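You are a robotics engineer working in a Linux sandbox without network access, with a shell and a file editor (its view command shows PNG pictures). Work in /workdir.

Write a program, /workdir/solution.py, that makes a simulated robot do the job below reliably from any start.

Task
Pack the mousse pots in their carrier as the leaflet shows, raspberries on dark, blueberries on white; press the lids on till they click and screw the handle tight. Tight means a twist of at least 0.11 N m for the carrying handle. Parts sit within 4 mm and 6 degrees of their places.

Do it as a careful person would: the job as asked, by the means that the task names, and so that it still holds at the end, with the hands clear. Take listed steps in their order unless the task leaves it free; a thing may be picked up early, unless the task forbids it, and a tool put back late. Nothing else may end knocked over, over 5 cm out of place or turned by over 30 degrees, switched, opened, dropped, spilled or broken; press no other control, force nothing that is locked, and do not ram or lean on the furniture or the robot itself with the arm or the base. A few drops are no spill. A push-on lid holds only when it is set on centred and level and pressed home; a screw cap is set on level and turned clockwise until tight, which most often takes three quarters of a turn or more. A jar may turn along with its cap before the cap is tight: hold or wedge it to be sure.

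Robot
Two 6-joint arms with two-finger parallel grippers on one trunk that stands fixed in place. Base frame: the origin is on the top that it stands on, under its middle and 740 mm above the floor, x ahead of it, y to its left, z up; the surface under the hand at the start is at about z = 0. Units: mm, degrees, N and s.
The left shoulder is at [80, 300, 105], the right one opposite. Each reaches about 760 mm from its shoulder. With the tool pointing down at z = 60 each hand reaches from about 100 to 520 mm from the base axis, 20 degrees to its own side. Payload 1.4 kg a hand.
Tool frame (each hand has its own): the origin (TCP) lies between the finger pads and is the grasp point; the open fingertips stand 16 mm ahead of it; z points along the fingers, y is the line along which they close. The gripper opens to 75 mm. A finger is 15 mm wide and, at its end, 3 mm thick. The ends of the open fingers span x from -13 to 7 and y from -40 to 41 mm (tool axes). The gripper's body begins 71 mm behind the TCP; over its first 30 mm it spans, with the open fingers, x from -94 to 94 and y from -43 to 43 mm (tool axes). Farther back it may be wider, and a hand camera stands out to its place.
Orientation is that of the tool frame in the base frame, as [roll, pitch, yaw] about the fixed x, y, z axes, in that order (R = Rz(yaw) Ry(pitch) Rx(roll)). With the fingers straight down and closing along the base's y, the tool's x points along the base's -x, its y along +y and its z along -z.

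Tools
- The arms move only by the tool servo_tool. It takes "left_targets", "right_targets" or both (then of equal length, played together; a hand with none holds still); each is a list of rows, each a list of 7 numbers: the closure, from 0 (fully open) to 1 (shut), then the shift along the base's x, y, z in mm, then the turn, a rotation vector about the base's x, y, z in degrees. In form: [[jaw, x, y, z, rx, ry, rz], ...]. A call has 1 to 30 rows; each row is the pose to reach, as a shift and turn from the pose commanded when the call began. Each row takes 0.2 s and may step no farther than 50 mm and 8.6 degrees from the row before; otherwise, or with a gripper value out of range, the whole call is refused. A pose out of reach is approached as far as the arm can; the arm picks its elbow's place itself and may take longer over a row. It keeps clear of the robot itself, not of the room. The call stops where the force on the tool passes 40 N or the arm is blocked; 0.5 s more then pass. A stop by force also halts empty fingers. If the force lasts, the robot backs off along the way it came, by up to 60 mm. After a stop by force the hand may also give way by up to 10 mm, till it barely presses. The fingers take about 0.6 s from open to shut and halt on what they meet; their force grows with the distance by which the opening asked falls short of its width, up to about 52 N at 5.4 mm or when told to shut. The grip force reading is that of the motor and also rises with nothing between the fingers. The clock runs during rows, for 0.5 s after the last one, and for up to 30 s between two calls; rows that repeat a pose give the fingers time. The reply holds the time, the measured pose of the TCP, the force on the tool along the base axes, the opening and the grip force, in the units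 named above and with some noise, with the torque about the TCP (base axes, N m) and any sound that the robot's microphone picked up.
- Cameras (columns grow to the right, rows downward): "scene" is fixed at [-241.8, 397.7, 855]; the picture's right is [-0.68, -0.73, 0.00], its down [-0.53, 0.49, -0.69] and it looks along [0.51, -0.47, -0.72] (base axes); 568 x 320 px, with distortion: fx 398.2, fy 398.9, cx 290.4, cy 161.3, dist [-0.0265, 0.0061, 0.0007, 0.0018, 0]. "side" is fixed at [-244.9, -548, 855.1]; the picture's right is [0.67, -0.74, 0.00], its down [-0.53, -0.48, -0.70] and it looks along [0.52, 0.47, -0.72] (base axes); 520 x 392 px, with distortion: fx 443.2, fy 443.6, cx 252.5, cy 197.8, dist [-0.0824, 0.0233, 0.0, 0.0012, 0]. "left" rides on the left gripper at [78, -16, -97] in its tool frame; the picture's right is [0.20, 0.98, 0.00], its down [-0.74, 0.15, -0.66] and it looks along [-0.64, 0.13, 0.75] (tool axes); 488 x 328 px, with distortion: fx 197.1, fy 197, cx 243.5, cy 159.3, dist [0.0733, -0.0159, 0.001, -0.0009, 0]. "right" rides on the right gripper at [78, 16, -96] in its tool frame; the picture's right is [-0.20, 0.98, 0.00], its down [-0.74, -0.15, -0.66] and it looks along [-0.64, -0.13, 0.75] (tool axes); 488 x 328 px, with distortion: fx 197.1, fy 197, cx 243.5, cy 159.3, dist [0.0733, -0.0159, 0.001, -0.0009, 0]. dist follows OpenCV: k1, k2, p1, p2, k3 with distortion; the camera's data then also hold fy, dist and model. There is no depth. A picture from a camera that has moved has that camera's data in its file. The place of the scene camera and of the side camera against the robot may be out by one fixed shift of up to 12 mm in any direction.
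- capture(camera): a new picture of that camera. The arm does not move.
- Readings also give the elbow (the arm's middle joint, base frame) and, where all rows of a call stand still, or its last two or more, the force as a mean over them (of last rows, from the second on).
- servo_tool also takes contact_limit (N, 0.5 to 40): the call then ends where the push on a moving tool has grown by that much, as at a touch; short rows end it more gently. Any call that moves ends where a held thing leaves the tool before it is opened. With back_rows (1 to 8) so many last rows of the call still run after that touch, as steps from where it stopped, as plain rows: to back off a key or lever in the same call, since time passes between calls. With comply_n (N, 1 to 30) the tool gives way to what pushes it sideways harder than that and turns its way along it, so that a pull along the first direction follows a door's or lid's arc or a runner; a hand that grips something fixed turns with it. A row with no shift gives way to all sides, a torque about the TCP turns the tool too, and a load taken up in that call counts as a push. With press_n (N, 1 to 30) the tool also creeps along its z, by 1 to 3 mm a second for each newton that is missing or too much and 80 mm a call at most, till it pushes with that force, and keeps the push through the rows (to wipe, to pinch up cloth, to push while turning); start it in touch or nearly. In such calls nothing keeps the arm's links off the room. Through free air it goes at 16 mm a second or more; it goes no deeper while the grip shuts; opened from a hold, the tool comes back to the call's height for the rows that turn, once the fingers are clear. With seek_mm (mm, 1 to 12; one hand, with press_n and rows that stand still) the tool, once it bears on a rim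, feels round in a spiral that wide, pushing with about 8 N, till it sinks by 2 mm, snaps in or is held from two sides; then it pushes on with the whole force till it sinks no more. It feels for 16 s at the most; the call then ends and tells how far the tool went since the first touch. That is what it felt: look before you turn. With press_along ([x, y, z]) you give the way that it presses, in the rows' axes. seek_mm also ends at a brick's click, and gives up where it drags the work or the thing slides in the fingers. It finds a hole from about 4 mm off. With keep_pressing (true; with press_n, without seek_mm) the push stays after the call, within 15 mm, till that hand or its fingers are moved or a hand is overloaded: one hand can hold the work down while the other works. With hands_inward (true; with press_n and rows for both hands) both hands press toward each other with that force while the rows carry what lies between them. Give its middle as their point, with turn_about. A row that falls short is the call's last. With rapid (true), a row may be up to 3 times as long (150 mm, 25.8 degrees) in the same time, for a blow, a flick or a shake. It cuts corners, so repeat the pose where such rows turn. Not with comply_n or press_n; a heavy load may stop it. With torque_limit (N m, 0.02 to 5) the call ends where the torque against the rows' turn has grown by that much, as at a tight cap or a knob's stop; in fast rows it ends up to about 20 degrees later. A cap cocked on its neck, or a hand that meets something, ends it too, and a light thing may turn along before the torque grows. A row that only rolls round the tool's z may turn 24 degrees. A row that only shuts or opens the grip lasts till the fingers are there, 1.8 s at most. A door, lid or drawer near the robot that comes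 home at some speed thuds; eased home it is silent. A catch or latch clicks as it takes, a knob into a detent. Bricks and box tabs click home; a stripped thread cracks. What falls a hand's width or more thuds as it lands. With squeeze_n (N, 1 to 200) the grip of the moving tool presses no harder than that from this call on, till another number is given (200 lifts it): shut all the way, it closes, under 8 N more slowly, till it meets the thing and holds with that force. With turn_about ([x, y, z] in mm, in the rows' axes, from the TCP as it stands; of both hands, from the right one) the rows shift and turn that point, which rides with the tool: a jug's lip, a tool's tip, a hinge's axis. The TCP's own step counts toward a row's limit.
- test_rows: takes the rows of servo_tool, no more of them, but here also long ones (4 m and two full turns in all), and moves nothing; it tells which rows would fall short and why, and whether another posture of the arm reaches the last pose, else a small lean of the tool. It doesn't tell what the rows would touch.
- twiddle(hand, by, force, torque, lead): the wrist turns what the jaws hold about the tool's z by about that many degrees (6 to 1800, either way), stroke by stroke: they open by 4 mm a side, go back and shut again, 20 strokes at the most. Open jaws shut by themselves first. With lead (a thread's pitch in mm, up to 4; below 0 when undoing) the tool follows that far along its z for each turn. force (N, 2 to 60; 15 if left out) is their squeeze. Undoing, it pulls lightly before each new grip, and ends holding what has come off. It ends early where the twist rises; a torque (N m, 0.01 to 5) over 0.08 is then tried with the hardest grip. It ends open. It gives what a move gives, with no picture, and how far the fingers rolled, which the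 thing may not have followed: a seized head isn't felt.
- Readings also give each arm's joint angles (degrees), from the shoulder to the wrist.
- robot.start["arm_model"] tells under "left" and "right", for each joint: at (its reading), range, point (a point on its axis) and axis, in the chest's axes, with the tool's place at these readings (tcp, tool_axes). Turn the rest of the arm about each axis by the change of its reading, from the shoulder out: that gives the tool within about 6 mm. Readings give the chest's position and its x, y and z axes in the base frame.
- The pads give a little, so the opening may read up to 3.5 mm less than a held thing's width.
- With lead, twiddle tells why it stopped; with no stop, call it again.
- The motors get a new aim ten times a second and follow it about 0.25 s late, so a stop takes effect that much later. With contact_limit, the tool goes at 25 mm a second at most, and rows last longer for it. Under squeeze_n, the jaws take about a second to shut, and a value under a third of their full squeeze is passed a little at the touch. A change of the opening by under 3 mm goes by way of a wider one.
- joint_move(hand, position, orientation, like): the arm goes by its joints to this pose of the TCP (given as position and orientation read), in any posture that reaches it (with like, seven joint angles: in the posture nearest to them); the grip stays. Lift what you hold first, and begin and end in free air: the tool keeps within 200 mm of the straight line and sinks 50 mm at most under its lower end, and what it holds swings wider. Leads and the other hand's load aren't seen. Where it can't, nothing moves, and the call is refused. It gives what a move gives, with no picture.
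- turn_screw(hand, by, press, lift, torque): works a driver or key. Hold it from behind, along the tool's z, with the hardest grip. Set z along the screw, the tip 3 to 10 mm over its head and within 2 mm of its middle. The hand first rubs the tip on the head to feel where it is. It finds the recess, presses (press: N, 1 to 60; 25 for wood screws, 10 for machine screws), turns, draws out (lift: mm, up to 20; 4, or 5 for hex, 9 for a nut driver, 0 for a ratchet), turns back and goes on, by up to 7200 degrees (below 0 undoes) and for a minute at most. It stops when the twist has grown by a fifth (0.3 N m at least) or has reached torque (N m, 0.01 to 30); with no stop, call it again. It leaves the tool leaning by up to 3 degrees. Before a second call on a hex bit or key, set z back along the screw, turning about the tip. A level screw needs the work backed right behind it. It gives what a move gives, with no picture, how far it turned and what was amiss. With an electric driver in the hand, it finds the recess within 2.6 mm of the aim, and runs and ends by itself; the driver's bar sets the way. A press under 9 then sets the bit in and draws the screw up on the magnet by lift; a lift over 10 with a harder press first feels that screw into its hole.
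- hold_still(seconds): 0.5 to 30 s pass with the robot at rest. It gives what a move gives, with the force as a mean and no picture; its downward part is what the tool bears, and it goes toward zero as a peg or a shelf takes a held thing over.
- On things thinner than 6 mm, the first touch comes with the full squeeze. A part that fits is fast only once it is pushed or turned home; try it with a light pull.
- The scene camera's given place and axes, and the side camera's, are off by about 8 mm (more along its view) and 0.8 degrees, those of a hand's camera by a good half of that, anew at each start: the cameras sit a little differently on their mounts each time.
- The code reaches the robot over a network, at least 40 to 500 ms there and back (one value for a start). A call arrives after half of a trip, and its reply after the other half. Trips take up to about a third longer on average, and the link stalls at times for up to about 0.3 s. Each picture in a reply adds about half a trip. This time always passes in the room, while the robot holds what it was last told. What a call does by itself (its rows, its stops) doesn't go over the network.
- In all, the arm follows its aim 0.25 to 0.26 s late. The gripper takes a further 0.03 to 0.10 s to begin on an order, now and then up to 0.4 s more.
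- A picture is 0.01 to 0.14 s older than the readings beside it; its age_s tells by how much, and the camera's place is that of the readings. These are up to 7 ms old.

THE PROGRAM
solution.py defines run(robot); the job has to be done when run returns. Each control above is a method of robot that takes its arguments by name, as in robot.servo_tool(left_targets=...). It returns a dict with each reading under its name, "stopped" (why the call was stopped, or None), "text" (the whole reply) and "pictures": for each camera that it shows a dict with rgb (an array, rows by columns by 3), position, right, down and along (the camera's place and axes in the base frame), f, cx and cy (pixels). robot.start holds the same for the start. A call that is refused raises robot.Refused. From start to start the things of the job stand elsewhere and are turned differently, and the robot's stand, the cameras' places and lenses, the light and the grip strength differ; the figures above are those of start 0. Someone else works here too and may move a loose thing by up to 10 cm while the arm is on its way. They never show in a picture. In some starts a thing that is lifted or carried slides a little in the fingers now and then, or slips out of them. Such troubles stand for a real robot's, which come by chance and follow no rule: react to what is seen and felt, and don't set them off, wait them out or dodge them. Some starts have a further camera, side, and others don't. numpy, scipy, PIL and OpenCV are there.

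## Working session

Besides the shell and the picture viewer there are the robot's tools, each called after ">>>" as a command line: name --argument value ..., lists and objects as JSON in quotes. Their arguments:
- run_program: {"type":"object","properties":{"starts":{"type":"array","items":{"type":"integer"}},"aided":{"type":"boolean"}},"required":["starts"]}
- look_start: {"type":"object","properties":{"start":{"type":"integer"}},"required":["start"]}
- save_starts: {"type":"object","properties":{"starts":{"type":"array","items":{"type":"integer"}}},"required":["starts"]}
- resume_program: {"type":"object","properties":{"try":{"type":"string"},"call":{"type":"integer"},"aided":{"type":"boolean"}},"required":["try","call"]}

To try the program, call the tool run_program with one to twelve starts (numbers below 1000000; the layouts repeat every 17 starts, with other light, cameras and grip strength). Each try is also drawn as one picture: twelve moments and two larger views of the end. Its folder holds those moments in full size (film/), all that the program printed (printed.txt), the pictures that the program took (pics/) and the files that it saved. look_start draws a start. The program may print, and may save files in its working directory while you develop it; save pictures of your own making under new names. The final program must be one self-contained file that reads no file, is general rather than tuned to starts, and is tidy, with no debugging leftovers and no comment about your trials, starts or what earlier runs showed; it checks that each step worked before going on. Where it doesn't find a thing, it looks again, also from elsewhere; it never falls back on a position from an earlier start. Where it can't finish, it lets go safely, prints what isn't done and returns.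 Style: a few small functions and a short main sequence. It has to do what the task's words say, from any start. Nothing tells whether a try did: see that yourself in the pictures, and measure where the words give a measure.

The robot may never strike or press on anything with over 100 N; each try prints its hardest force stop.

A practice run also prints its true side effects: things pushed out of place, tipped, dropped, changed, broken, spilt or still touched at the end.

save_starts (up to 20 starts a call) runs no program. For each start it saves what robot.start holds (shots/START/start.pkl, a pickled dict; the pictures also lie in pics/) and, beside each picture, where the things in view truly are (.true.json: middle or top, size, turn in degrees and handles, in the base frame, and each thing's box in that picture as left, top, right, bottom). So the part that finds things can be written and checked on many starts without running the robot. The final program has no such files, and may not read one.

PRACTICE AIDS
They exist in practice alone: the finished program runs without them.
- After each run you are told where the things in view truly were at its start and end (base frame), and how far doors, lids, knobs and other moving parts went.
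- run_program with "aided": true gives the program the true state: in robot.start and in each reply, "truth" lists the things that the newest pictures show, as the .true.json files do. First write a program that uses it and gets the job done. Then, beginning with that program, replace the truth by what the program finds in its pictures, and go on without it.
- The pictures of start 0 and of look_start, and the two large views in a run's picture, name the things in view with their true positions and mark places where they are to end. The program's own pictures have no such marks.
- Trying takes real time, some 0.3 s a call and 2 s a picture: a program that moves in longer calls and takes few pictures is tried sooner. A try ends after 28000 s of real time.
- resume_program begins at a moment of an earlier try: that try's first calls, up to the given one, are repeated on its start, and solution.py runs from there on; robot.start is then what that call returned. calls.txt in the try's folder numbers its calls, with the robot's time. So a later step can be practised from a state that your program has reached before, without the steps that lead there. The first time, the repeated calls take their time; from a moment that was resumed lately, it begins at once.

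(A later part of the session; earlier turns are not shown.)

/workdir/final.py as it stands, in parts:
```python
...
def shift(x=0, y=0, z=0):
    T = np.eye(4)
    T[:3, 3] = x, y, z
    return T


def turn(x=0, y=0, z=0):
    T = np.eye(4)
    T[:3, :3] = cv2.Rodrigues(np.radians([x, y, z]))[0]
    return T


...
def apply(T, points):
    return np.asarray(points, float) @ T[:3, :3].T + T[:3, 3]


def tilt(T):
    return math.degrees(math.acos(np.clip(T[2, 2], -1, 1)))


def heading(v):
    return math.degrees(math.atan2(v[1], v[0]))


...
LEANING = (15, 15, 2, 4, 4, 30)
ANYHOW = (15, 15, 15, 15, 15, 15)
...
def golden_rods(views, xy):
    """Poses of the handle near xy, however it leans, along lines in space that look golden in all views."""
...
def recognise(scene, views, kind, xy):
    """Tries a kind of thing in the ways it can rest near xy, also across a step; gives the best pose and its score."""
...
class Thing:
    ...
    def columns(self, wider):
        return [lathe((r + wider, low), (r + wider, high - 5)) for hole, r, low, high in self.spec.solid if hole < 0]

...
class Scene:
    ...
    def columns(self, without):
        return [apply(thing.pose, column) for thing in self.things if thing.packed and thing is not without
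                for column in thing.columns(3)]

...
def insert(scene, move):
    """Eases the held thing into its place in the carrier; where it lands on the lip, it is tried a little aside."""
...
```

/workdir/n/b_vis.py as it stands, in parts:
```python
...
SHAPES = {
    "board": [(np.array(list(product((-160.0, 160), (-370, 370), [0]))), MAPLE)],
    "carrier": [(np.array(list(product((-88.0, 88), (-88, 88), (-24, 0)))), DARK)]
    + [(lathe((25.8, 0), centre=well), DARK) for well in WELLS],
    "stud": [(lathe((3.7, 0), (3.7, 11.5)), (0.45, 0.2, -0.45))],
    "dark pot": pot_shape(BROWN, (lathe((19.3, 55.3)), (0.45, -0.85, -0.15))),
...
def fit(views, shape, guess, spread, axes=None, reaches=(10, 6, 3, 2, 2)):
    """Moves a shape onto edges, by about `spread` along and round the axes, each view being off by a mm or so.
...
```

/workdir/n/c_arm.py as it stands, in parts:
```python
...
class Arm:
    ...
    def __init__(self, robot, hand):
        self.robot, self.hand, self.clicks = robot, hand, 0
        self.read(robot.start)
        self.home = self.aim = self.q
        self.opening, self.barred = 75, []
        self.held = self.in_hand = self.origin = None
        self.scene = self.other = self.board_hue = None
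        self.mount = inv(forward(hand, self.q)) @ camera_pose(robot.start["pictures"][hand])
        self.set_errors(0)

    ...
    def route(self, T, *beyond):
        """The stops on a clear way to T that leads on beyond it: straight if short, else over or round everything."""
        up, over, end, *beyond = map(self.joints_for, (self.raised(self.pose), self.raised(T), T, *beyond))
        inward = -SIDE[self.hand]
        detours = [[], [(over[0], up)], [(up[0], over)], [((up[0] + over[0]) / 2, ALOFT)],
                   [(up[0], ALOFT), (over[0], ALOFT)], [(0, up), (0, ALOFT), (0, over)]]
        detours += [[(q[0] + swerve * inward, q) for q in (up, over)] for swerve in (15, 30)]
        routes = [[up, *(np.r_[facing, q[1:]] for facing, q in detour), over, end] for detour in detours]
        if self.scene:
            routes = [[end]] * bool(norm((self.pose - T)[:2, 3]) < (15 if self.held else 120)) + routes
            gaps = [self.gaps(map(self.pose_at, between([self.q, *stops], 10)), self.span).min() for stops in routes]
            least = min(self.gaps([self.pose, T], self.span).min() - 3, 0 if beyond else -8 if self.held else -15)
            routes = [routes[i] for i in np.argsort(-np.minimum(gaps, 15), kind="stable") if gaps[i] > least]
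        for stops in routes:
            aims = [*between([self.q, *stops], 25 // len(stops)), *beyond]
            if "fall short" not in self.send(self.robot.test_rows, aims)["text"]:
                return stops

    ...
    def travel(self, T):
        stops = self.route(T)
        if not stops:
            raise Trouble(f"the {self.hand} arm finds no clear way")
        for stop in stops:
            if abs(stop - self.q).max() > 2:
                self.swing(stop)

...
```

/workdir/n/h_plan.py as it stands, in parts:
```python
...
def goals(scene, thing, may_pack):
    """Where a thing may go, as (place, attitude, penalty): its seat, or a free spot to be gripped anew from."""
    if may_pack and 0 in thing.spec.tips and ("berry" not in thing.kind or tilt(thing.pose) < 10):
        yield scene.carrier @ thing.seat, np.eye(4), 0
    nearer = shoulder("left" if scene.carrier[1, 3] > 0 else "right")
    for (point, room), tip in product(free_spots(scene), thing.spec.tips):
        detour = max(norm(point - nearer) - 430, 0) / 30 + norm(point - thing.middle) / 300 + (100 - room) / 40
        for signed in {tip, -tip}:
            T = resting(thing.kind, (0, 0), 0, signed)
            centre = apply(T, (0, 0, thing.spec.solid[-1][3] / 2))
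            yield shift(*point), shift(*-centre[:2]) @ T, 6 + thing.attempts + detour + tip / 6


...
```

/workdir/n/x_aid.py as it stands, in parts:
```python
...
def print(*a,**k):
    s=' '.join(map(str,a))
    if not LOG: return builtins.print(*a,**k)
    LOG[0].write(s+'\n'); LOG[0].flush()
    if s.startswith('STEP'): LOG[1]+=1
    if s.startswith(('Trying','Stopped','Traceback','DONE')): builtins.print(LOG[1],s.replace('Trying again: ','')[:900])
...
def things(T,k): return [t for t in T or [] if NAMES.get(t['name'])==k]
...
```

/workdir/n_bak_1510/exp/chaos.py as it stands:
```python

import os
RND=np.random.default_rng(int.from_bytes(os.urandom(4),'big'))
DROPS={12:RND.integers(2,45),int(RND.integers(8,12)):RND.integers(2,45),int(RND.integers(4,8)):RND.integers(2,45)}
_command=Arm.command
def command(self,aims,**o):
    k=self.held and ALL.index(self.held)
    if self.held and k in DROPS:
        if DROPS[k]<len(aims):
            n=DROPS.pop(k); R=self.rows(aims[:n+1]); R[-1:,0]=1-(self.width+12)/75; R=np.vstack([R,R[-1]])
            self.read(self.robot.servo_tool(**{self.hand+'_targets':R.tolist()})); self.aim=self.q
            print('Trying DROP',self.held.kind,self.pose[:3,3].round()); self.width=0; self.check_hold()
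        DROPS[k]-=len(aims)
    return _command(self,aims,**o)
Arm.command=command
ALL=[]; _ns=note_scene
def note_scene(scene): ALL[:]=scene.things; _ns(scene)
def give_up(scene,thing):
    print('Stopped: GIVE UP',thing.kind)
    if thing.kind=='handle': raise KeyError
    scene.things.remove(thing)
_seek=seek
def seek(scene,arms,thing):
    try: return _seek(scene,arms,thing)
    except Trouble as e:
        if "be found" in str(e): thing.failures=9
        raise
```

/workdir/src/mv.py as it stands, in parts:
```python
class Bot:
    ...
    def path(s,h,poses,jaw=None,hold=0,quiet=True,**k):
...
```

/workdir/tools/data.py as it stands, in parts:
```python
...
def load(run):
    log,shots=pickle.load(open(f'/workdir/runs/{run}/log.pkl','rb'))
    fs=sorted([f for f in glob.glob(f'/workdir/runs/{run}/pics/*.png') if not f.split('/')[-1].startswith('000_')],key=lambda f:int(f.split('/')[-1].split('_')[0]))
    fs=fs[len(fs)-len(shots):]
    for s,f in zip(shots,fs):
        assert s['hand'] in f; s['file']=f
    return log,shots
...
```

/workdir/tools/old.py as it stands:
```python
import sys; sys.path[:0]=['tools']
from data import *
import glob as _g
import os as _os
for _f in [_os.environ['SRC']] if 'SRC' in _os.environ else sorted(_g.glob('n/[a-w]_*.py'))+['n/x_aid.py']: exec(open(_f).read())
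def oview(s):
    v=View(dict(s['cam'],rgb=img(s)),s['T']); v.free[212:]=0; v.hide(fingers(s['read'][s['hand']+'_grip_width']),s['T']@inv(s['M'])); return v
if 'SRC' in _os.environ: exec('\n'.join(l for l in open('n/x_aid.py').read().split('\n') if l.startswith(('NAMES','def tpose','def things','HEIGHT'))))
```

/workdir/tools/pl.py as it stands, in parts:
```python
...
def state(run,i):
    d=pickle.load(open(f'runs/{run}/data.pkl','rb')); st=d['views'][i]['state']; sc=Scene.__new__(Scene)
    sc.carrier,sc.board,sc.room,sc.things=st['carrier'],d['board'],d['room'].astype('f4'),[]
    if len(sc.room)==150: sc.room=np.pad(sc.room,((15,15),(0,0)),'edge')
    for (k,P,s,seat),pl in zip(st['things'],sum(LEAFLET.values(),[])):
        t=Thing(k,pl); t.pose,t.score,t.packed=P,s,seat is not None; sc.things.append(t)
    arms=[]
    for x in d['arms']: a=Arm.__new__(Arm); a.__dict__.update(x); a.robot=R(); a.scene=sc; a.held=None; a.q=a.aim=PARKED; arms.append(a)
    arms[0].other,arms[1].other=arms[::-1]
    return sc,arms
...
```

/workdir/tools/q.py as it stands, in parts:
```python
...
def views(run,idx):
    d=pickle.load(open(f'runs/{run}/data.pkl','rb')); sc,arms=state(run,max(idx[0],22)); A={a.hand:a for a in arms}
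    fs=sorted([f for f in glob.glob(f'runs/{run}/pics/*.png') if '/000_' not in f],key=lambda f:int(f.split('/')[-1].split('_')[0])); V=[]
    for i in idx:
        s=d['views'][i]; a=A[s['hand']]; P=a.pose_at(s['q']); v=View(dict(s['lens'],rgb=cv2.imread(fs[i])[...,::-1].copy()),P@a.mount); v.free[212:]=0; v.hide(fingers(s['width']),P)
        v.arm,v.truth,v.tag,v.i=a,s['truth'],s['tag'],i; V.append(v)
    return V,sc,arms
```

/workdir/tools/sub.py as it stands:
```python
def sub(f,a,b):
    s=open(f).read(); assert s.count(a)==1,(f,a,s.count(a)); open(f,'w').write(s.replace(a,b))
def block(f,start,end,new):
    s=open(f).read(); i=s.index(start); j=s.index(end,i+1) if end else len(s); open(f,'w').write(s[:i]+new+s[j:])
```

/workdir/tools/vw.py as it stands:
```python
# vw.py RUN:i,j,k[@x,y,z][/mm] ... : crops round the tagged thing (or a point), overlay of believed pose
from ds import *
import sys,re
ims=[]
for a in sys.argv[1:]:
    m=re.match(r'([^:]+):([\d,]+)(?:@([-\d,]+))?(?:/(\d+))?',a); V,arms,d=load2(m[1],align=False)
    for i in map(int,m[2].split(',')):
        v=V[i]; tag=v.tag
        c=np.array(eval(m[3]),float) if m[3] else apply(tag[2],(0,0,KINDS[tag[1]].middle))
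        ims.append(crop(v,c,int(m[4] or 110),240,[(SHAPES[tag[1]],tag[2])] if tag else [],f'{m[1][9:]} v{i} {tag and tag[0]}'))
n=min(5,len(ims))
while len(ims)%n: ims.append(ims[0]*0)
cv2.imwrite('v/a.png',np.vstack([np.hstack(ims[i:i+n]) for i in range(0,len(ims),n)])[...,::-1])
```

View /workdir/v/a.png

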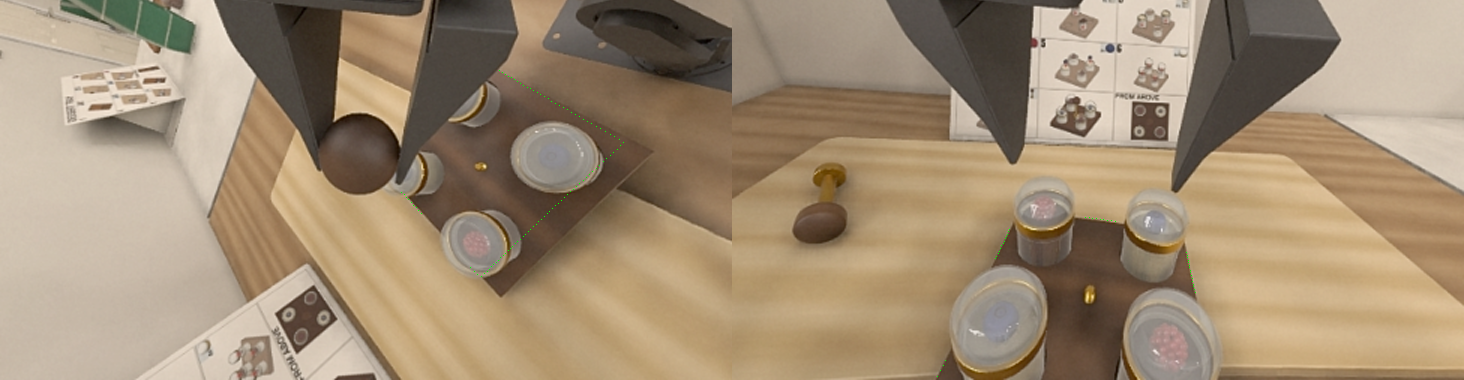

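```bash
cd /workdir && export OMP_NUM_THREADS=1 OPENBLAS_NUM_THREADS=1; ./cl 034_start22 2055 2068 | cut -c1-250; cat > tools/s2.py <<'E'
from ds import *
d=pickle.load(open('runs/034_start22/data.pkl','rb')); C=pickle.load(open('runs/034_start22/calls.pkl','rb'))
for i in (291,292,299,307):
    v=d['views'][i]; r=C[v['n']-1][2]; print(i,v['n'],v['q'],r['left_joint angles'],r['left_position'],v['lens']['position'],v['lens'].get('age_s'))
print([a['errors'].round(2) for a in d['arms']])
E
python3 tools/s2.py
```

```text
2055 l 3r [0. 0. 0.] [45] t2925.7 p[319.3 472.2 25.3] q[41.2 -10.9 147.2 1.5 -14. -1.6] F[-0.1 -0.5 0.8] w34.5
2056 l 5r [-2.7 8. 51.1] t2927.2 p[312.6 475. 65.7] q[42.9 -15.8 139.6 15.6 -15.3 -0.1] F[0.2 0.5 -1.2] w34.5
2057 test_rows
2058 l 4r [-2. -2.9 95.5] t2929.0 p[313.1 473.5 161.8] q[42.6 -19.1 119.5 39.3 -15.1 -0.4] F[-0.1 -0.7 -1.4] w34.5
2059 l 30r [-79.7 -176.1 51.1] t2935.6 p[233. 297.2 216.6] q[-40.9 -48.6 123.5 76.2 25.9 76.2] F[1.2 0.8 -0.7] w34.5
2060 l 13r [-11.1 -15.7 22.3] t2938.8 p[228.5 269.4 247.6] q[-61.4 -57.4 125. 79.1 36.2 99.6] F[1.1 0.6 -2.1] w34.5
2061 l 2r [-3.8 6.8 -9.1] t2939.8 p[232. 268.3 250.6] q[-63.5 -54.8 124.4 79.8 39.6 95.] F[0. -0.4 -0.7] w34.5 left hand out of reach, approached as far as the arm can: row 2 (row 2: joint 4 at its end (1 is at the should
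2063 capture
2064 test_rows
2065 l 30r [85.9 139.7 -80.5] t2948.0 p[304.2 426.3 154.5] q[33.5 -23.8 122. 46.2 -18. 31.9] F[-0.2 -0.7 -0.8] w34.5
2066 l 12r [0.9 73.2 -5.9] t2951.0 p[305.3 498. 144.7] q[51.4 -15.9 122.2 34.9 -27.4 11.9] F[0.6 -1.1 -0.4] w34.5
2067 l 4r [9.8 -19.9 -79.9] t2952.3 p[315. 479.6 66.2] q[43.9 -15.1 139.6 14.2 -16.6 0.2] F[0.3 0.3 -1.] w34.5
2068 l 4r [3.5 -7.9 -38.9] t2953.7 p[320. 471.1 31.1] q[41. -11.7 146. 3.6 -13.9 -1.7] F[-0.8 -0.6 1.5] w34.5
291 2063 [-63.3  -54.81 124.42  79.72  39.    95.15] [63.3, -54.9, 0.0, 124.5, 79.6, 129.0, -95.2] [231.6, 267.7, 249.6] [200.5 331.4 353.2] 0.021
292 2079 [-22.35 -28.01 107.45  85.47   1.94  -8.26] [22.4, -28.1, 0.0, 107.6, 85.4, 91.9, 8.3] [195.1, 243.7, 198.4] [ 93.7 252.2 271.8] 0.039
299 2130 [-62.36 -54.7  125.19  79.95  39.32  97.03] [62.1, -54.8, 0.0, 125.3, 79.8, 129.2, -97.3] [232.7, 270.3, 246.3] [202.1 330.1 352.8] 0.035
307 2199 [-63.65 -54.66 124.64  79.37  40.02  95.97] [63.4, -54.7, 0.0, 124.7, 79.2, 129.9, -96.2] [233.2, 266.9, 251.2] [201.2 329.4 355.6] 0.04
[array([ 0.05, -0.03, -0.07, -4.28,  0.23,  1.06,  0.13,  0.24, -0.17, -0.3 , -0.02,  0.27, -0.38,  0.01, -0.75, -0.33, -0.69,  0.11, -0.37,  0.05]), array([-0.09,  0.03,  0.04, -2.63,  0.55,  0.5 ,  0.45,  0.13, -0.63,  0.23,  0.08, -0.11, -0.48,  0.02, -0.65,  0.33,  0.12, -0.05, -0.94, -0.09])]
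```

```bash
cd /workdir && export OMP_NUM_THREADS=1 OPENBLAS_NUM_THREADS=1; cp -r n n_bak_2255; cat > /tmp/e1.py <<'E'
import sys; sys.path.insert(0,'tools')
from sub import *
f='n/c_arm.py'
sub(f,"self.opening, self.barred = 75, []\n        self.held","self.opening, self.barred, self.way_back = 75, [], []\n        self.held")
sub(f,"""        routes = [[up, *(np.r_[facing""","""        detours += [[(q[0], q) for q in self.way_back]]
        routes = [[up, *(np.r_[facing""")
sub(f,"""arm finds no clear way")
        for stop in stops:""","""arm finds no clear way")
        self.way_back = stops[-2::-1] or self.way_back
        for stop in stops:""")
f='n/h_plan.py'
sub(f,"""    if may_pack and 0 in thing.spec.tips and ("berry" not in thing.kind or tilt(thing.pose) < 10):
""","""    right_it_first = tilt(thing.pose) > 10 and ("berry" in thing.kind or thing.failures % 3 == 2)
    if may_pack and 0 in thing.spec.tips and not right_it_first:
""")
sub('tools/pl.py',"a.held=None;","a.held=None; a.way_back=[];")
E
python3 /tmp/e1.py
W=170 ./lg 034_start19 13 14 | grep -v "entry\|round\| grip \[" | head -40
```

```text
STEP handle [0. 0.] 1661
 v199 seen [ 452.5 -221.4 72. ] T0.0 s0.76 | err [-0.5 1.6 0. ] T0
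 plan right cost 0.6 lean 20 room 22 inset 0,0 goal [ 237. -224. 43.] tip 0 n 3 [11. 17. 85. 56. -0. 5.] [ 23. -28. 120. 67. 1. 4.]
 v200 hover [ 452.4 -221.9 72.1] T0.0 s0.61 | err [-0.6 1.1 0.1] T0
 v202 held 0.68/0.68 [-0.3 0.5 0.1 0. -0.4 -0. ] [ 234.9 -224. 143.4] T0.2 s0.61 | err [-1.1 1. 1.4] T1
 local s0.93 [ 236.81 -224.17 42.96] 
Trying DROP handle [ 236. -226. 169.]
Trying again: the handle slipped out of the fingers.
 v210 seen [ 228.6 -286.3 55.3] T88.0 s0.28 | err [7.6 7.7 8.3] T97
 v211 none [ 228.6 -286.3 55.3] T88.0 s0.22 | err [7.6 7.7 8.3] T97
Trying again: what looked like a handle is none.
 v217 seen [ 229.6 -291.4 55.3] T88.0 s0.25 | err [8.6 2.6 8.3] T97
 v218 none [ 229.6 -291.4 55.3] T88.0 s0.29 | err [8.6 2.6 8.3] T97
Trying again: what looked like a handle is none.
 v230 seen [ 211.1 -130.8 129.9] T157.6 s0.14 | err [ -9.9 163.2 82.9] T97
 v231 none [ 211.1 -130.8 129.9] T157.6 s0.14 | err [ -9.9 163.2 82.9] T97
Trying again: what looked like a handle is none.
 v248 seen [ 200.3 -126.3 87.2] T104.8 s0.01 | err [-20.7 167.7 40.2] T97
 v249 none [ 200.3 -126.3 87.2] T104.8 s0.08 | err [-20.7 167.7 40.2] T97
Trying again: what looked like a handle is none.
Trying again: a handle can't be found.
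Stopped: GIVE UP handle
Traceback (most recent call last):
 File "solution.py", line 1605, in run
 retry(assemble, scene, arms)
 ~~~~~^^^^^^^^^^^^^^^^^^^^^^^
 File "solution.py", line 1570, in retry
 return step(*arguments)
 File "solution.py", line 1577, in assemble
 pack(scene, arms)
 ~~~~^^^^^^^^^^^^^
 File "solution.py", line 1480, in pack
 if thing.failures > 7: give_up(scene, thing); doubtful = []; continue #D
 ~~~~~~~^^^^^^^^^^^^^^
 File "solution.py", line 1706, in give_up
 if thing.kind=='handle': raise KeyError
 ^^^^^^^^^^^^^^
KeyError

Stopped: . Not done: packing a handle, tightening the handle.
```

```bash
cd /workdir && sed -n 1,232p n/f_see.py
```

```text
# ---------------------------------------------------------------- finding things

CELL = 4
GRID = np.dstack(np.mgrid[0:720:CELL, -720:860:CELL]).astype(float)
# Redness, yellowness and brightness against the board's, and their spread.
HUES = {
    "board": ((0, 0, 0), (0.025, 0.04, 0.25)),
    "table": ((0.07, 0.04, -0.25), (0.045, 0.06, 0.3)),
    "carrier": ((0.13, -0.04, -0.75), (0.05, 0.06, 0.3)),
    "dark pot": ((0.02, -0.18, -0.62), (0.05, 0.05, 0.3)),
    "white pot": ((-0.09, -0.09, 0.15), (0.03, 0.045, 0.3)),
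    "lid": ((-0.11, -0.22, -0.05), (0.04, 0.05, 0.35)),
    "handle": ((0.24, 1.1, -0.5), (0.12, 0.4, 0.5)),
    "raspberry": ((0.69, -0.36, -0.9), (0.2, 0.12, 0.5)),
    "blueberry": ((-0.28, -0.73, -0.73), (0.1, 0.15, 0.5)),
    "robot": ((-0.17, -0.32, -1), (0.05, 0.07, 0.5)),
}
# middle: height of the spot that shows its hue; solid: rings (inner and outer radius, bottom, top);
# grip: height at which it is held, depth: how far ahead of the TCP; seat: its foot above the carrier's top;
# lip: how far above its seat it lands if it misses; push: how far beyond its seat the hand aims;
# doubt: by how much a fit must be better to believe that it has moved in the fingers;
# tips: the tilts at which it may be set down.
Spec = namedtuple("Spec", "middle solid grip depth width squeeze seat lip push doubt tips")
POT = Spec(28, [(-27, 26.5, 0, 50), (19, 25, 50, 58)], 44, 0, 52, 30, -16, 14.5, 2, 0.1, [0, 12, 24, 88])
KINDS = {
    "dark pot": POT,
    "white pot": POT,
    "raspberry": Spec(9.5, [(-11, 11, 0, 20)], 9.5, 10.5, 20.5, 6, 34, 8, -1, 0.1, range(0, 181, 12)),
    "blueberry": Spec(8.5, [(-11, 10.5, 0, 17)], 8.5, 10.5, 20, 6, 34, 8, -1, 0.1, range(0, 181, 12)),
    "lid": Spec(16, [(-27, 27, 0, 32)], 8, 11, 52.5, 35, 34, 9.5, 0, 0.15, [0, 12, 24, 94]),
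    "handle": Spec(8, [(-13, 13, 0, 15), (-5, 5, 15, 88), (-18, 18, 88, 114)], 102, 3, 34.5, 45, 4, 8, 2, -0.05, [0]),
}
# A fallen handle whose knob is hemmed in is held by its stem and laid down in the open.
BY_STEM = [KINDS["handle"]._replace(solid=KINDS["handle"].solid[::2], grip=grip, depth=8, width=10, tips=[88])
           for grip in (55, 32)]
# The leaflet's steps: what goes where in the carrier, whose x runs along its grain.
LEAFLET = {"dark pot": WELLS[2:], "white pot": WELLS[:2], "raspberry": WELLS[2:], "blueberry": WELLS[:2],
           "lid": WELLS, "handle": [(0, 0)]}
SURE = 0.4  # score from which a thing counts as seen
# How far a fit may move a shape along and round its axes.
LEVEL = (15, 15, 0.3, 0.05, 0.05, 20)
UPRIGHT = (3, 3, 0.3, 0.05, 0.05, 0.05)
LEANING = (15, 15, 2, 4, 4, 30)
ANYHOW = (15, 15, 15, 15, 15, 15)


def grid_at(height):
    return np.dstack([GRID, 0 * GRID[..., 0] + height])


def blur(image, mm):
    return cv2.GaussianBlur(image, (0, 0), mm / CELL)


def board_hue(views):
    """The hue of the brighter half of what lies in front of the robot."""
    points = grid_at(BOARD_TOP)
    ahead = (abs(GRID - (350, 60)) < (140, 190)).all(-1)
    hues = np.vstack([view.hues(points)[ahead & (view.quality(points) > 0.2)] for view in views])
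    return np.median(hues[hues[:, 2] > np.median(hues[:, 2])], axis=0) - (0, 0, 0.1)


def likeness(views, height):
    """For each hue, a map from above of how far the views agree on it at this height."""
    means, spreads = np.array(list(HUES.values()), np.float32).transpose(1, 0, 2)
    points = grid_at(height)
    votes = np.zeros((*GRID.shape[:2], len(HUES)))
    for view in views:
        quality = view.quality(points)
        seen = quality > 0.05
        off = ((view.hues(points)[seen] - view.arm.board_hue)[:, None] - means) / spreads
        odds = (1 + (off**2).sum(-1) / 6) ** -4.5 / spreads.prod(1) ** 0.5
        votes[seen] += odds * (quality[seen] / odds.sum(1))[:, None]
    return dict(zip(HUES, np.moveaxis(votes, -1, 0) / (votes.sum(-1) + 0.03)))


def find_slab(like, half, yaws, top):
    """The pose of the rectangle that stands out most in a map."""
    span = np.arange(-(max(half) // CELL + 20), max(half) // CELL + 21) * CELL
    best = []
    for yaw in yaws:
        out = (abs(np.dstack(np.meshgrid(span, span, indexing="ij")) @ turn(z=yaw)[:2, :2]) - half).max(-1)
        inside, rim = (out < 0) & (out > -50), (out > 0) & (out < 30)
        match = cv2.filter2D(like, -1, inside / inside.sum() - rim / rim.sum(), borderType=cv2.BORDER_CONSTANT)
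        best.append((match.max(), yaw, *GRID.reshape(-1, 2)[match.argmax()]))
    _, yaw, x, y = max(best)
    return shift(x, y, top) @ turn(z=yaw)


def find_carrier(views):
    like = likeness(views, CARRIER_TOP)
    return find_slab(like["carrier"] + 0.7 * like["dark pot"], (88, 88), range(0, 90, 5), CARRIER_TOP)


def find_board(views):
    like = likeness(views, BOARD_TOP)
    guess = find_slab(like["board"] + like["white pot"], (160, 370), range(-20, 21, 2), BOARD_TOP)
    return fit(views, SHAPES["board"], guess, LEVEL)[0]


def along_grain(views, carrier):
    """The carrier's pose with x along its grain."""
    flat = np.dstack(np.mgrid[-80:81:2, -80:81:2])
    points = apply(carrier, np.dstack([flat, 0 * flat[..., 0]]))
    bare = (norm(abs(flat) - 49, axis=-1) > 33) & (norm(flat, axis=-1) > 22)
    streaks = []
    for view in views:
        slopes = np.abs(np.gradient(blur(view.hues(points)[..., 2], 5)))
        streaks.append(slopes[:, bare & (view.quality(points) > 0.3)])
    along_x, along_y = np.median(np.hstack(streaks), axis=1)
    return carrier @ turn(z=90 * (along_x > along_y))


def open_room(views):
    """A map of the distance to all that is large and not the table: wall, leaflet, unseen places."""
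    like = likeness(views, 0)
    _, patches = cv2.connectedComponents(np.uint8(blur(like["board"] + like["table"] + like["carrier"], 4) > 0.4))
    other = np.pad(np.uint8(patches != np.bincount(patches[patches > 0]).argmax()), 41, "edge")
    large = cv2.morphologyEx(other, cv2.MORPH_OPEN, np.ones((41, 41)))[41:-41, 41:-41]
    large[:57] = large[57]  # the strip along the robot is partly hidden by it
    large[(abs(GRID) < (470, 415)).all(-1)] = 0  # the arms themselves stood here
    return CELL * (cv2.distanceTransform(1 - large, cv2.DIST_L2, 5) - cv2.distanceTransform(large, cv2.DIST_L2, 5))


def nearest_views(views, point, within=600):
    merit = [view.quality(point).item() / norm(view.pose[:3, 3] - point) for view in views]
    return [views[i] for i in np.argsort(merit)[::-1][:4] if merit[i] > 0.15 / within]


def bottom(kind, T):
    """The height of a thing's lowest point."""
    return min(apply(T, points)[:, 2].min() for points, _ in SHAPES[kind])


def resting(kind, xy, level, tip, yaw=0):
    """The pose of a thing tipped toward the heading yaw, with its middle over xy and its lowest point on a level."""
    T = shift(*xy) @ turn(z=yaw) @ turn(y=tip) @ shift(z=-KINDS[kind].middle)
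    return shift(z=level - bottom(kind, T)) @ T


def golden_rods(views, xy):
    """Poses of the handle near xy, however it leans, along lines in space that look golden in all views."""
    cells = np.moveaxis(np.mgrid[-120:121:CELL, -120:121:CELL, 0:140:CELL], 0, -1) + np.r_[xy, 0]
    points = cells.reshape(len(cells), -1, 3)
    shown = np.array([view.quality(points) > 0 for view in views])
    yellow = np.array([(view.hues(points) - view.arm.board_hue)[..., 1] for view in views])
    gold = ((np.clip(yellow / 0.2 - 1, 0, 1) * shown).sum(0) / (shown.sum(0) + 1)).reshape(cells.shape[:3])
    rods, lumps = ndimage.gaussian_filter(gold**3, 0.8), ndimage.gaussian_filter(gold**4, 2.2)
    peaks = lumps == ndimage.maximum_filter(lumps, 5)
    ways = np.array([turn(z=yaw) @ turn(y=tip) for yaw, tip in product(range(0, 360, 8), range(20, 180, 8))])
    for foot in cells[peaks][np.argsort(-lumps[peaks])][:6]:
        stems = foot - cells[0, 0, 0] + np.arange(12, 80, 8)[:, None, None] * ways[:, :3, 2]
        yield shift(*foot) @ ways[ndimage.map_coordinates(rods, stems.T / CELL, order=1).sum(1).argmax()] @ shift(z=-8)


def recognise(scene, views, kind, xy):
    """Tries a kind of thing in the ways it can rest near xy, also across a step; gives the best pose and its score."""
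    def attempt(guess, spread, doubt):
        T, score = fit(views, SHAPES[kind], guess, spread)
        axis = apply(T, np.linspace((0, 0, 6), (0, 0, KINDS[kind].solid[-1][3] - 6)))
        sunken = (axis[:, 2] < scene.ground(axis[:, :2]) - 2).any()
        unseen = min((np.mean(view.quality(axis) == 0) for view in views), default=1)
        return T, score - doubt - 0.1 * (spread != LEVEL and tilt(T) < 12) - 0.3 * (sunken + unseen)

    levels = np.unique(scene.ground(lathe((1, 0), (KINDS[kind].solid[0][1] + 8, 0), centre=xy)[:, :2]))
    views = nearest_views(views, np.r_[xy, levels[-1] + KINDS[kind].middle])
    flat = 0.1 * (len(levels) == 1)
    ways = [(0, 360, LEVEL, 0)]
    if "berry" not in kind:
        lying = 92 if kind == "lid" else 88
        ways += [(180, 360, LEVEL, 0.05), (lying, 30, LEVEL, 0.05), (22, 60, LEANING, 0.05 + flat)]
        ways += [(tip, step, LEANING, 0.08) for tip, step in ((42, 60), (158, 60), (78, 30), (98, 30)) if not flat]
    attempts = [attempt(resting(kind, xy, level, tip, yaw), *rest)
                for level in levels for tip, step, *rest in ways for yaw in range(0, 360, step)]
    if kind == "handle" and len(views) > 1:
        attempts += [attempt(guess, ANYHOW, 0.08) for guess in golden_rods(views, xy)]
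    return max(attempts, key=lambda result: result[1])


def mouth_first(views, thing):
    """The pose of a lying pot, turned the way round that fits better."""
    guesses = [shift(*thing.middle) @ turn(z=yaw) @ shift(*-thing.middle) @ thing.pose for yaw in (0, 180)]
    poses = [fit(views, SHAPES[thing.kind], guess, LEVEL)[0] for guess in guesses]
    scores = [[fit([view], SHAPES[thing.kind][:2], T, LEVEL, reaches=(4, 3, 2, 2))[1] for view in views] for T in poses]
    print('  mouth', np.array(scores))  #D
    return poses[np.sum(scores, 1).argmax()]


def raspberry_match(view, T):
    """How closely a raspberry's outline, flat at its foot and pointed at its tip, follows the edges."""
    off, strength = view.edges(SHAPES["raspberry"], T, 3).T[:2]
    return np.minimum(strength / 0.12, 1) @ np.exp(-off**2) / (len(off) + 5)


def blueberry_match(view, T):
    """How much darker a blueberry's crown is than all round it; the more it faces the camera, the more is expected."""
    crown = apply(T, lathe((2.7, 17.5)))
    back = view.pose[:3, 3] - crown.mean(0)
    facing = shift(*crown.mean(0)) @ turn(z=heading(back)) @ turn(y=heading((back[2], norm(back[:2]))))
    pixels = view.pixels(np.array([crown, apply(facing, lathe((5, 0)))]))
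    ring, halo = np.log(sample(view.rgb, pixels) @ (0.4, 0.4, 0.2) + 0.02)
    shown = facing[:, 2] @ T[:, 2]
    darker = np.clip(np.percentile(halo, 10) - np.percentile(ring, 40), -0.1, 0.3)
    return (darker - 0.07 * max(shown, 0)) * (shown > -0.3)


def berry_pose(views, thing):
    """The pose of a berry, with its axis the way that these close views show it."""
    kind, shape = thing.kind, SHAPES[thing.kind]
    match, tips = (raspberry_match, (90, 120, 150)) if kind == "raspberry" else (blueberry_match, (36, 72, 111))
    ways = [(0, 0), *product(tips, range(0, 360, 12))]
    poses = [resting(kind, thing.middle[:2], bottom(kind, thing.pose), *way) for way in ways]
    scores = [np.mean([match(view, fit([view], shape, T, UPRIGHT, reaches=(4, 2))[0]) for view in views])
              for T in poses]
    scores[0] += 0.025
    print(f'  axis {scores[0]:.2f} {max(scores[1:]):.2f}', round(tilt(poses[np.argmax(scores)])), round(heading(poses[np.argmax(scores)][:, 2])))  #D
    return fit(views, shape, poses[np.argmax(scores)], UPRIGHT, reaches=(4, 2, 2))[0]


def parts_at(shape, xy):
    return [part for part in shape if norm(part[0].mean(0)[:2] - xy) < 5]


def box_distance(excess):
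    return norm(np.maximum(excess, 0), axis=-1) + np.minimum(excess.max(-1), 0)


def ring_distance(points, rings):
    r, z = norm(points[..., :2], axis=-1), points[..., 2]
    return np.min([box_distance(np.stack([np.maximum(r0 - r, r - r1), np.maximum(z0 - z, z - z1)], -1))
                   for r0, r1, z0, z1 in rings], axis=0)
```

```bash
cd /workdir && export OMP_NUM_THREADS=1 OPENBLAS_NUM_THREADS=1; rm -f v/a.png; python3 tools/vw.py 034_start19:203,204,205,206,207,208,209,210,211,215@221,-294,47/200 2>&1 | tail -3
```

```text
(no output)
```

View /workdir/v/a.png

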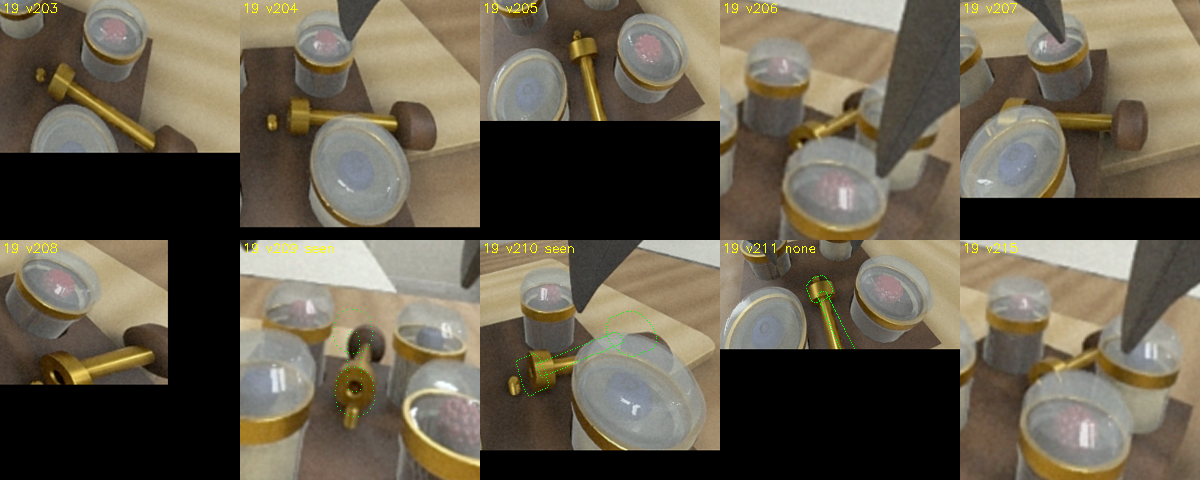

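```bash
cd /workdir && export OMP_NUM_THREADS=1 OPENBLAS_NUM_THREADS=1; cat tools/q.py; grep -n "^def fit" -A45 n/b_vis.py; cat > tools/s3.py <<'E'
from q import *
run='034_start19'
sc,arms=state(run,209); th=sc.things[-1]
for idx in ([203,204,205],[208,209],[208,209,210],[208,209,210,211],[209,210],[209,210,211],[215,216],[216,217],[216,217,218]):
    V=views(run,idx)
    for v in V: v.columns=sc.columns(th)
    xy=np.array([230,-245.])
    T,s=recognise(sc,V,'handle',xy); print(idx,apply(T,(0,0,57)).round(),round(tilt(T)),round(s,2))
    for g in golden_rods(V,xy): 
        T2,s2=fit(V,SHAPES['handle'],g,ANYHOW)
        if s2>.3: print('    rod',apply(T2,(0,0,57)).round(),round(tilt(T2)),round(s2,2))
    for dt in (0,10,20):
        g=shift(*apply(T,(0,0,8)))@turn(z=heading(T[:,2]))@turn(y=tilt(T)+dt)@shift(z=-8)
        T2,s2=fit(V,SHAPES['handle'],g,LEANING); print('    piv',dt,apply(T2,(0,0,57)).round(),round(tilt(T2)),round(s2,2))
E
python3 tools/s3.py
```

```text
# light loader: views(run, indices)
from pl import *
def views(run,idx):
    d=pickle.load(open(f'runs/{run}/data.pkl','rb')); sc,arms=state(run,max(idx[0],22)); A={a.hand:a for a in arms}
    fs=sorted([f for f in glob.glob(f'runs/{run}/pics/*.png') if '/000_' not in f],key=lambda f:int(f.split('/')[-1].split('_')[0])); V=[]
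    for i in idx:
        s=d['views'][i]; a=A[s['hand']]; P=a.pose_at(s['q']); v=View(dict(s['lens'],rgb=cv2.imread(fs[i])[...,::-1].copy()),P@a.mount); v.free[212:]=0; v.hide(fingers(s['width']),P)
        v.arm,v.truth,v.tag,v.i=a,s['truth'],s['tag'],i; V.append(v)
    return V,sc,arms
169:def fit(views, shape, guess, spread, axes=None, reaches=(10, 6, 3, 2, 2)):
170-    """Moves a shape onto edges, by about `spread` along and round the axes, each view being off by a mm or so.
171-
172-    Gives its pose and a score up to 1.
173-    """
174-    axes = shift(*apply(guess, shape[0][0].mean(0))) if axes is None else axes
175-    shape = [(apply(inv(axes) @ guess, points), colour) for points, colour in shape]
176-    prior = np.diag(1 / np.square(np.r_[spread, np.ones(3 * len(views))]))
177-    T, slack = axes, np.zeros((len(views), 3))
178-    for reach in reaches:
179-        edges = [view.edges(shape, T @ shift(*d), reach) for view, d in zip(views, slack)]
180-        if sum(map(len, edges)) < 8:
181-            return guess, 0
182-        off, strength, contrast = np.vstack(edges).T[:3]
183-        J = np.c_[np.vstack(edges)[:, 3:], block_diag(*(e[:, 3:6] for e in edges))]
184-        worth = np.concatenate([np.full(len(e), 50 / (len(e) + 50)) for e in edges])
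185-        move, moved = np.zeros(len(prior)), np.r_[to_vector(inv(axes) @ T), slack.ravel()]
186-        for scale in np.geomspace(reach, max(0.7, reach / 5), 5):
187-            weight = worth * (np.minimum(strength / 0.12, 1) / (1 + ((off - J @ move) / scale) ** 2)) ** 2
188-            move = np.linalg.solve(J.T @ (J * weight[:, None]) + prior, J.T @ (weight * off) - prior @ moved)
189-        T, slack = T @ from_vector(move[:6]), slack + move[6:].reshape(-1, 3)
190-    return T @ shift(*slack.mean(0)) @ inv(axes) @ guess, np.tanh(contrast / 0.12).mean()
191-
192-
193-def best_fit(views, shape, guesses, spread, axes=None):
194-    """The best of a wide and a narrow search from each guess."""
195-    return max((fit(views, shape, guess, spread, axes, reaches)
196-                for guess in guesses for reaches in ((12, 7, 4, 2, 2), (4, 2, 2))), key=lambda result: result[1])
197-
198-
199-def slide(view, shape, guess, reach):
200-    """Coarse search: swings a shape about the camera, by up to reach pixels, to where it meets the most edges."""
201-    spots, _, normals, colours = view.contours(shape, guess)
202-    if not len(spots):
203-        return guess
204-    slopes = np.gradient(cv2.GaussianBlur(np.log(view.rgb + 0.02), (0, 0), 1.5), axis=(1, 0))
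205-    angles = np.degrees(np.arange(-reach, reach + 1, 2) / view.picture["f"])
206-    swings = [view.pose @ turn(a, b) @ inv(view.pose) for a in angles for b in angles]
207-    pixels = np.stack([view.pixels(apply(T, spots)) for T in swings])
208-    step = -sum((sample(slope, pixels) * colours).sum(-1) * normals[:, k] for k, slope in enumerate(slopes))
209-    return swings[np.clip(step, -0.01, 0.06).sum(1).argmax()] @ guess
210-
211-Traceback (most recent call last):
  File "/workdir/tools/s3.py", line 6, in <module>
    for v in V: v.columns=sc.columns(th)
                ^^^^^^^^^
AttributeError: 'list' object has no attribute 'columns' and no __dict__ for setting new attributes
```

```bash
cd /workdir && export OMP_NUM_THREADS=1 OPENBLAS_NUM_THREADS=1; sed -i 's/V=views(run,idx)/V=views(run,idx)[0]/' tools/s3.py; time python3 tools/s3.py
```

```text
[203, 204, 205] [ 222. -291.   56.] 88 0.31
    piv 0 [ 221. -290.   50.] 94 0.51
    piv 10 [ 221. -293.   47.] 98 0.55
    piv 20 [ 220. -293.   47.] 100 0.62
[208, 209] [ 228. -292.   55.] 88 0.21
    rod [ 219. -303.   32.] 105 0.34
    piv 0 [ 228. -292.   53.] 90 0.27
    piv 10 [ 225. -292.   46.] 98 0.22
    piv 20 [ 227. -290.   37.] 109 0.32
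[208, 209, 210] [ 194. -216.   55.] 88 0.21
    rod [ 222. -291.   34.] 110 0.43
    piv 0 [ 193. -217.   55.] 86 0.41
    piv 10 [ 194. -216.   48.] 95 0.36
    piv 20 [ 197. -217.   39.] 107 0.25
[208, 209, 210, 211] [ 229. -195.   55.] 88 0.18
    rod [ 226. -282.   24.] 127 0.39
    piv 0 [ 227. -195.   58.] 85 0.24
    piv 10 [ 230. -195.   48.] 96 0.2
    piv 20 [ 232. -195.   40.] 106 0.18
[209, 210] [ 229. -292.   55.] 88 0.31
    rod [ 232. -290.   24.] 121 0.51
    piv 0 [ 229. -292.   57.] 87 0.34
    piv 10 [ 221. -291.   47.] 96 0.55
    piv 20 [ 226. -291.   37.] 108 0.49
[209, 210, 211] [ 228. -291.   55.] 88 0.23
    rod [ 227. -277.   19.] 136 0.45
    piv 0 [ 228. -291.   55.] 89 0.28
    piv 10 [ 221. -289.   49.] 97 0.48
    piv 20 [ 224. -290.   37.] 109 0.47
[215, 216] [ 230. -291.   55.] 88 0.43
    rod [ 236. -287.   24.] 122 0.63
    rod [ 211. -187.  103.] 68 0.33
    piv 0 [ 224. -290.   55.] 88 0.31
    piv 10 [ 222. -291.   47.] 97 0.58
    piv 20 [ 229. -287.   34.] 112 0.47
[216, 217] [ 229. -292.   55.] 88 0.27
    rod [ 235. -289.   22.] 122 0.55
    piv 0 [ 229. -292.   54.] 89 0.32
    piv 10 [ 222. -291.   47.] 96 0.61
    piv 20 [ 224. -292.   40.] 104 0.44
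[216, 217, 218] [ 228. -291.   55.] 88 0.22
    rod [ 231. -291.   30.] 114 0.38
    piv 0 [ 229. -291.   55.] 89 0.27
    piv 10 [ 221. -290.   48.] 97 0.55
    piv 20 [ 224. -291.   41.] 105 0.42
real	0m15.120s
user	0m14.137s
sys	0m1.037s
```

```bash
cd /workdir && W=150 ./lg 034_start17 9 12 | grep -v "entry\|round\| grip \[\|hover\|local\|push" | grep -A45 DROP | head -90
```

```text
Trying DROP lid [283. -90. 89.]
Trying again: the lid slipped out of the fingers.
 v181 seen [286.2 -86.4 89.3] T0.0 s0.50 | err [1.2 1.6 0.3] T0
 plan right cost 10.9 lean 15 room 22 inset 0,0 goal [222. 92. 15.] tip 0 n 86 [ 42. 4. 107. 55. -0. 10.] [66. 30. 86. 50. 1. 7.]
 ! #1616 stopped in row 7 (right hand): touch
 ! #1617 stopped in row 6 (right hand): touch
 #1618 t2396 set [-0.8 -4.4 50.8 2.4 -1.2 -0.1] F [0.6, -0.2, 1.1] w 52.4 c 3
 v185 seat [284.7 -88.2 83. ] T0.0 s0.02 | err [128.7 52.8 -0. ] T0
 off 1.3 true [1. 0.] z83.0 T0
Trying again: the raspberry is off its place.
Trying again: a raspberry can't be found.
Stopped: GIVE UP raspberry
 v217 seen [221.3 86.5 81.7] T2.7 s0.30 | err [3.3 3.5 0.7] T0
 v218 none [221.3 86.5 81.7] T2.7 s0.28 | err [3.3 3.5 0.7] T0
Trying again: what looked like a lid is none.
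 v230 seen [ 535.8 -186.9 42. ] T92.0 s0.28 | err [ 52.8 -76.9 11. ] T0
 v231 none [ 535.8 -186.9 42. ] T92.0 s0.21 | err [ 52.8 -76.9 11. ] T0
Trying again: what looked like a lid is none.
 v249 seen [ 532.8 -171.1 42. ] T92.0 s0.29 | err [ 49.8 -61.1 11. ] T0
 v250 none [ 532.8 -171.1 42. ] T92.0 s0.23 | err [ 49.8 -61.1 11. ] T0
Trying again: what looked like a lid is none.
 v268 seen [ 694. -259.6 26.9] T92.0 s0.15 | err [ 211. -149.6 -4.1] T0
 v268 none [ 694. -259.6 26.9] T92.0 s0.15 | err [ 211. -149.6 -4.1] T0
Trying again: what looked like a lid is none.
 v286 seen [523.5 8.6 30.9] T73.5 s0.29 | err [ 40.5 118.6 -0.1] T0
 v287 none [523.5 8.6 30.9] T73.5 s0.26 | err [ 40.5 118.6 -0.1] T0
Trying again: what looked like a lid is none.
 v305 seen [521.4 139.6 24.8] T25.8 s0.27 | err [ 38.4 249.6 -6.2] T0
 v306 none [521.4 139.6 24.8] T25.8 s0.24 | err [ 38.4 249.6 -6.2] T0
Trying again: what looked like a lid is none.
 v325 seen [519.9 123.9 23.8] T26.0 s0.28 | err [ 36.9 233.9 -7.2] T0
 v326 none [519.9 123.9 23.8] T26.0 s0.24 | err [ 36.9 233.9 -7.2] T0
Trying again: what looked like a lid is none.
Stopped: GIVE UP lid
STEP lid [-49. 49.] 2526
 v328 seen [ 483.3 -108.5 30.8] T0.0 s0.73 | err [ 0.3 1.5 -0.2] T0
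 plan right cost 2.5 lean 20 room 22 inset 0,0 goal [ 155. -141. 73.] tip 0 n 6 [24. 36. 78. 47. 1. 4.] [ 58. -30. 134. 58. -1. 11.]
 ! #2560 heard: thud | stopped in row 4 (right hand): the held thing left the tool; the commanded pose is now the measured one
Trying again: the lid slipped out of the fingers.
 v334 seat [281.4 -88.9 51.8] T0.0 s0.11 | err [126.4 52.1 -0.2] T0
 off 3.3 true [-0.7 -1. ] z52.0 T0
Trying again: the dark pot is off its place.
 v339 seen [220.9 85.1 44.1] T0.0 s0.47 | err [2.9 2.1 0.1] T0
Traceback (most recent call last):
 File "solution.py", line 1605, in run
 retry(assemble, scene, arms)
```

```bash
cd /workdir && grep -n -B9 -A3 "DROP lid \[283" runs/034_start17/log.txt | cut -c1-170; cat mk; cat n/exp/chaos.py
```

```text
426-  #1568 t2315 grip [-1.6 -0.3 -1.5 -0.1  0.3 -0. ] F [0.0, 0.6, -0.3] w 52.6 c 2
427-    carrier s0.79 [-0.2 -0.6 -0.3  0.3] | err [ 0.5  1.7 -0.3]
428-    local s0.90 [284.72 -87.75  72.6 ] 
429-  v178 held 0.70/0.51 [-0.7 -0.1  3.3 -0.  -1.9 -0. ] [283.6 -88.9 139.9] T2.3 s0.77 | err [1.6 0.1 1.9] T1
430-    carrier s0.70 [ 1.5 -0.2 -0.7 -0.3] | err [ 2.   1.5 -0.7]
431-    local s0.93 [286.68 -88.18  72.24] must
432-  #1579 t2331 entry [-0.5  0.1 -0.  -0.  -0.1 -0. ] F [0.3, 0.0, -0.5] w 52.6 c 2
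433-  #1580 t2333 lip [-0.5 -0.2  4.5 -0.  -0.1  0.1] F [-1.0, 0.5, 0.5] w 52.6 c 2
434-  ! #1581 heard: snap
435:Trying DROP lid [283. -90.  89.]
436-Trying again: the lid slipped out of the fingers.
437-    carrier s0.65 [-1.3 -0.3 -0.3  0.5] | err [ 0.7  1.2 -0.3]
438-  v180 seen [287.2 -86.6  88.9] T0.0 s0.57 | err [ 2.2  1.4 -0.1] T0
#!/bin/sh
cat n/[a-w]_*.py n/x_aid.py ${1:+n/exp/$1.py} | grep -v "print('cal'" | sed "s/print('calib', x.round(1), /print('calib', [len(s) for s in sights.values()], /" > solution.py
python3 -c "exec(open('solution.py').read())"

import os
RND=np.random.default_rng(int.from_bytes(os.urandom(4),'big'))
DROPS={int(k):RND.integers(8,42) for k in [12,*RND.choice(4,2,False),RND.integers(8,12),RND.integers(4,8)]}; AGAIN=[1]
_command=Arm.command
def command(self,aims,**o):
    k=self.held and ALL.index(self.held)
    if self.held and k in DROPS:
        if DROPS[k]<len(aims):
            n=DROPS.pop(k); R=self.rows(aims[:n+1]); R[-1:,0]=1-(self.width+12)/75; R=np.vstack([R,R[-1]])
            self.read(self.robot.servo_tool(**{self.hand+'_targets':R.tolist()})); self.aim=self.q
            if k==12 and AGAIN: AGAIN.pop(); DROPS[12]=RND.integers(8,50)
            print('Trying DROP',self.held.kind,self.pose[:3,3].round()); self.width=0; self.check_hold()
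        DROPS[k]-=len(aims)
    return _command(self,aims,**o)
Arm.command=command
ALL=[]; _ns=note_scene
def note_scene(scene): ALL[:]=scene.things; _ns(scene)
def give_up(scene,thing):
    print('Stopped: GIVE UP',thing.kind)
    if thing.kind=='handle': raise KeyError
    scene.things.remove(thing)
_seek=seek
def seek(scene,arms,thing):
    try: return _seek(scene,arms,thing)
    except Trouble as e:
        if "be found" in str(e): thing.failures=9
        raise
```

```bash
cd /workdir && grep -h "left the tool" runs/0{22,26,28,29,30,31,32,34}_*/log.txt | wc -l; cat > tools/s4.py <<'E'
import glob,pickle,numpy as np
for f in sorted(glob.glob('runs/0[23]*_*/calls.pkl')):
    C=pickle.load(open(f,'rb'))
    for i,c in enumerate(C):
        if c and c[0]=='servo_tool' and 'left the tool' in c[2]['text']:
            h='left' if 'left_targets' in c[1] else 'right'; R=np.array(c[1][h+'_targets'])
            prev=[x for x in C[1:i] if h+'_grip_width' in x[2]][-1][2]
            print(f.split('/')[1],i,'w',prev[h+'_grip_width'],'pos',c[2][h+'_position'],'move',R[-1,1:4].round(),'jaw',R[-1,0].round(2))
E
python3 tools/s4.py
```

```text
23
022_start0 139 w 51.5 pos [396.7, -59.4, 200.0] move [ 0. -1. 88.] jaw 1.0
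022_start16 1128 w 34.4 pos [415.8, -179.8, 261.5] move [-114.  305.    6.] jaw 1.0
026_start16 145 w 51.5 pos [437.1, 123.1, 210.2] move [ -43. -328.    8.] jaw 1.0
028_start57 135 w 51.1 pos [181.1, 48.1, 192.7] move [  2.   1. 104.] jaw 1.0
028_start57 1183 w 34.3 pos [501.6, -18.9, 164.9] move [ 1. -0. 35.] jaw 1.0
030_start104 1346 w 19.6 pos [217.0, 58.7, 88.3] move [   0.   -0. -104.] jaw 1.0
030_start113 941 w 34.2 pos [356.7, -399.9, 80.1] move [-5. -8. 52.] jaw 1.0
030_start113 1072 w 34.3 pos [451.5, -348.4, 215.4] move [100.  75.  72.] jaw 1.0
030_start115 667 w 19.5 pos [333.5, 117.3, 185.7] move [-3. -6. 94.] jaw 1.0
031_start0 182 w 51.3 pos [395.4, -63.3, 197.5] move [-3. -5. 91.] jaw 1.0
031_start0 669 w 51.0 pos [245.2, -183.2, 109.4] move [ 2. -0. 50.] jaw 1.0
031_start12 1824 w 11.1 pos [466.9, -139.3, 71.9] move [ -1. -13.  50.] jaw 1.0
031_start12 2113 w 34.4 pos [314.3, -298.2, 179.6] move [ -20. -243.  -73.] jaw 1.0
031_start12 2244 w 10.9 pos [279.9, -302.1, 176.6] move [ 16. 157. -11.] jaw 1.0
032_start213 1049 w 19.7 pos [341.4, 296.6, 166.4] move [  81. -136.  -13.] jaw 1.0
032_start216 160 w 51.6 pos [330.9, 232.0, 103.5] move [-1.  0. 46.] jaw 1.0
034_start17 2560 w 52.4 pos [474.4, -116.0, 175.2] move [ -4.  -3. 101.] jaw 1.0
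034_start22 637 w 51.9 pos [295.7, 429.2, 171.4] move [-3. -2. 94.] jaw 1.0
034_start22 765 w 51.3 pos [438.1, 377.0, 194.0] move [-5. -1. 92.] jaw 1.0
034_start25 1869 w 11.2 pos [472.0, -126.6, 183.4] move [ -9.  -3. 109.] jaw 1.0
```

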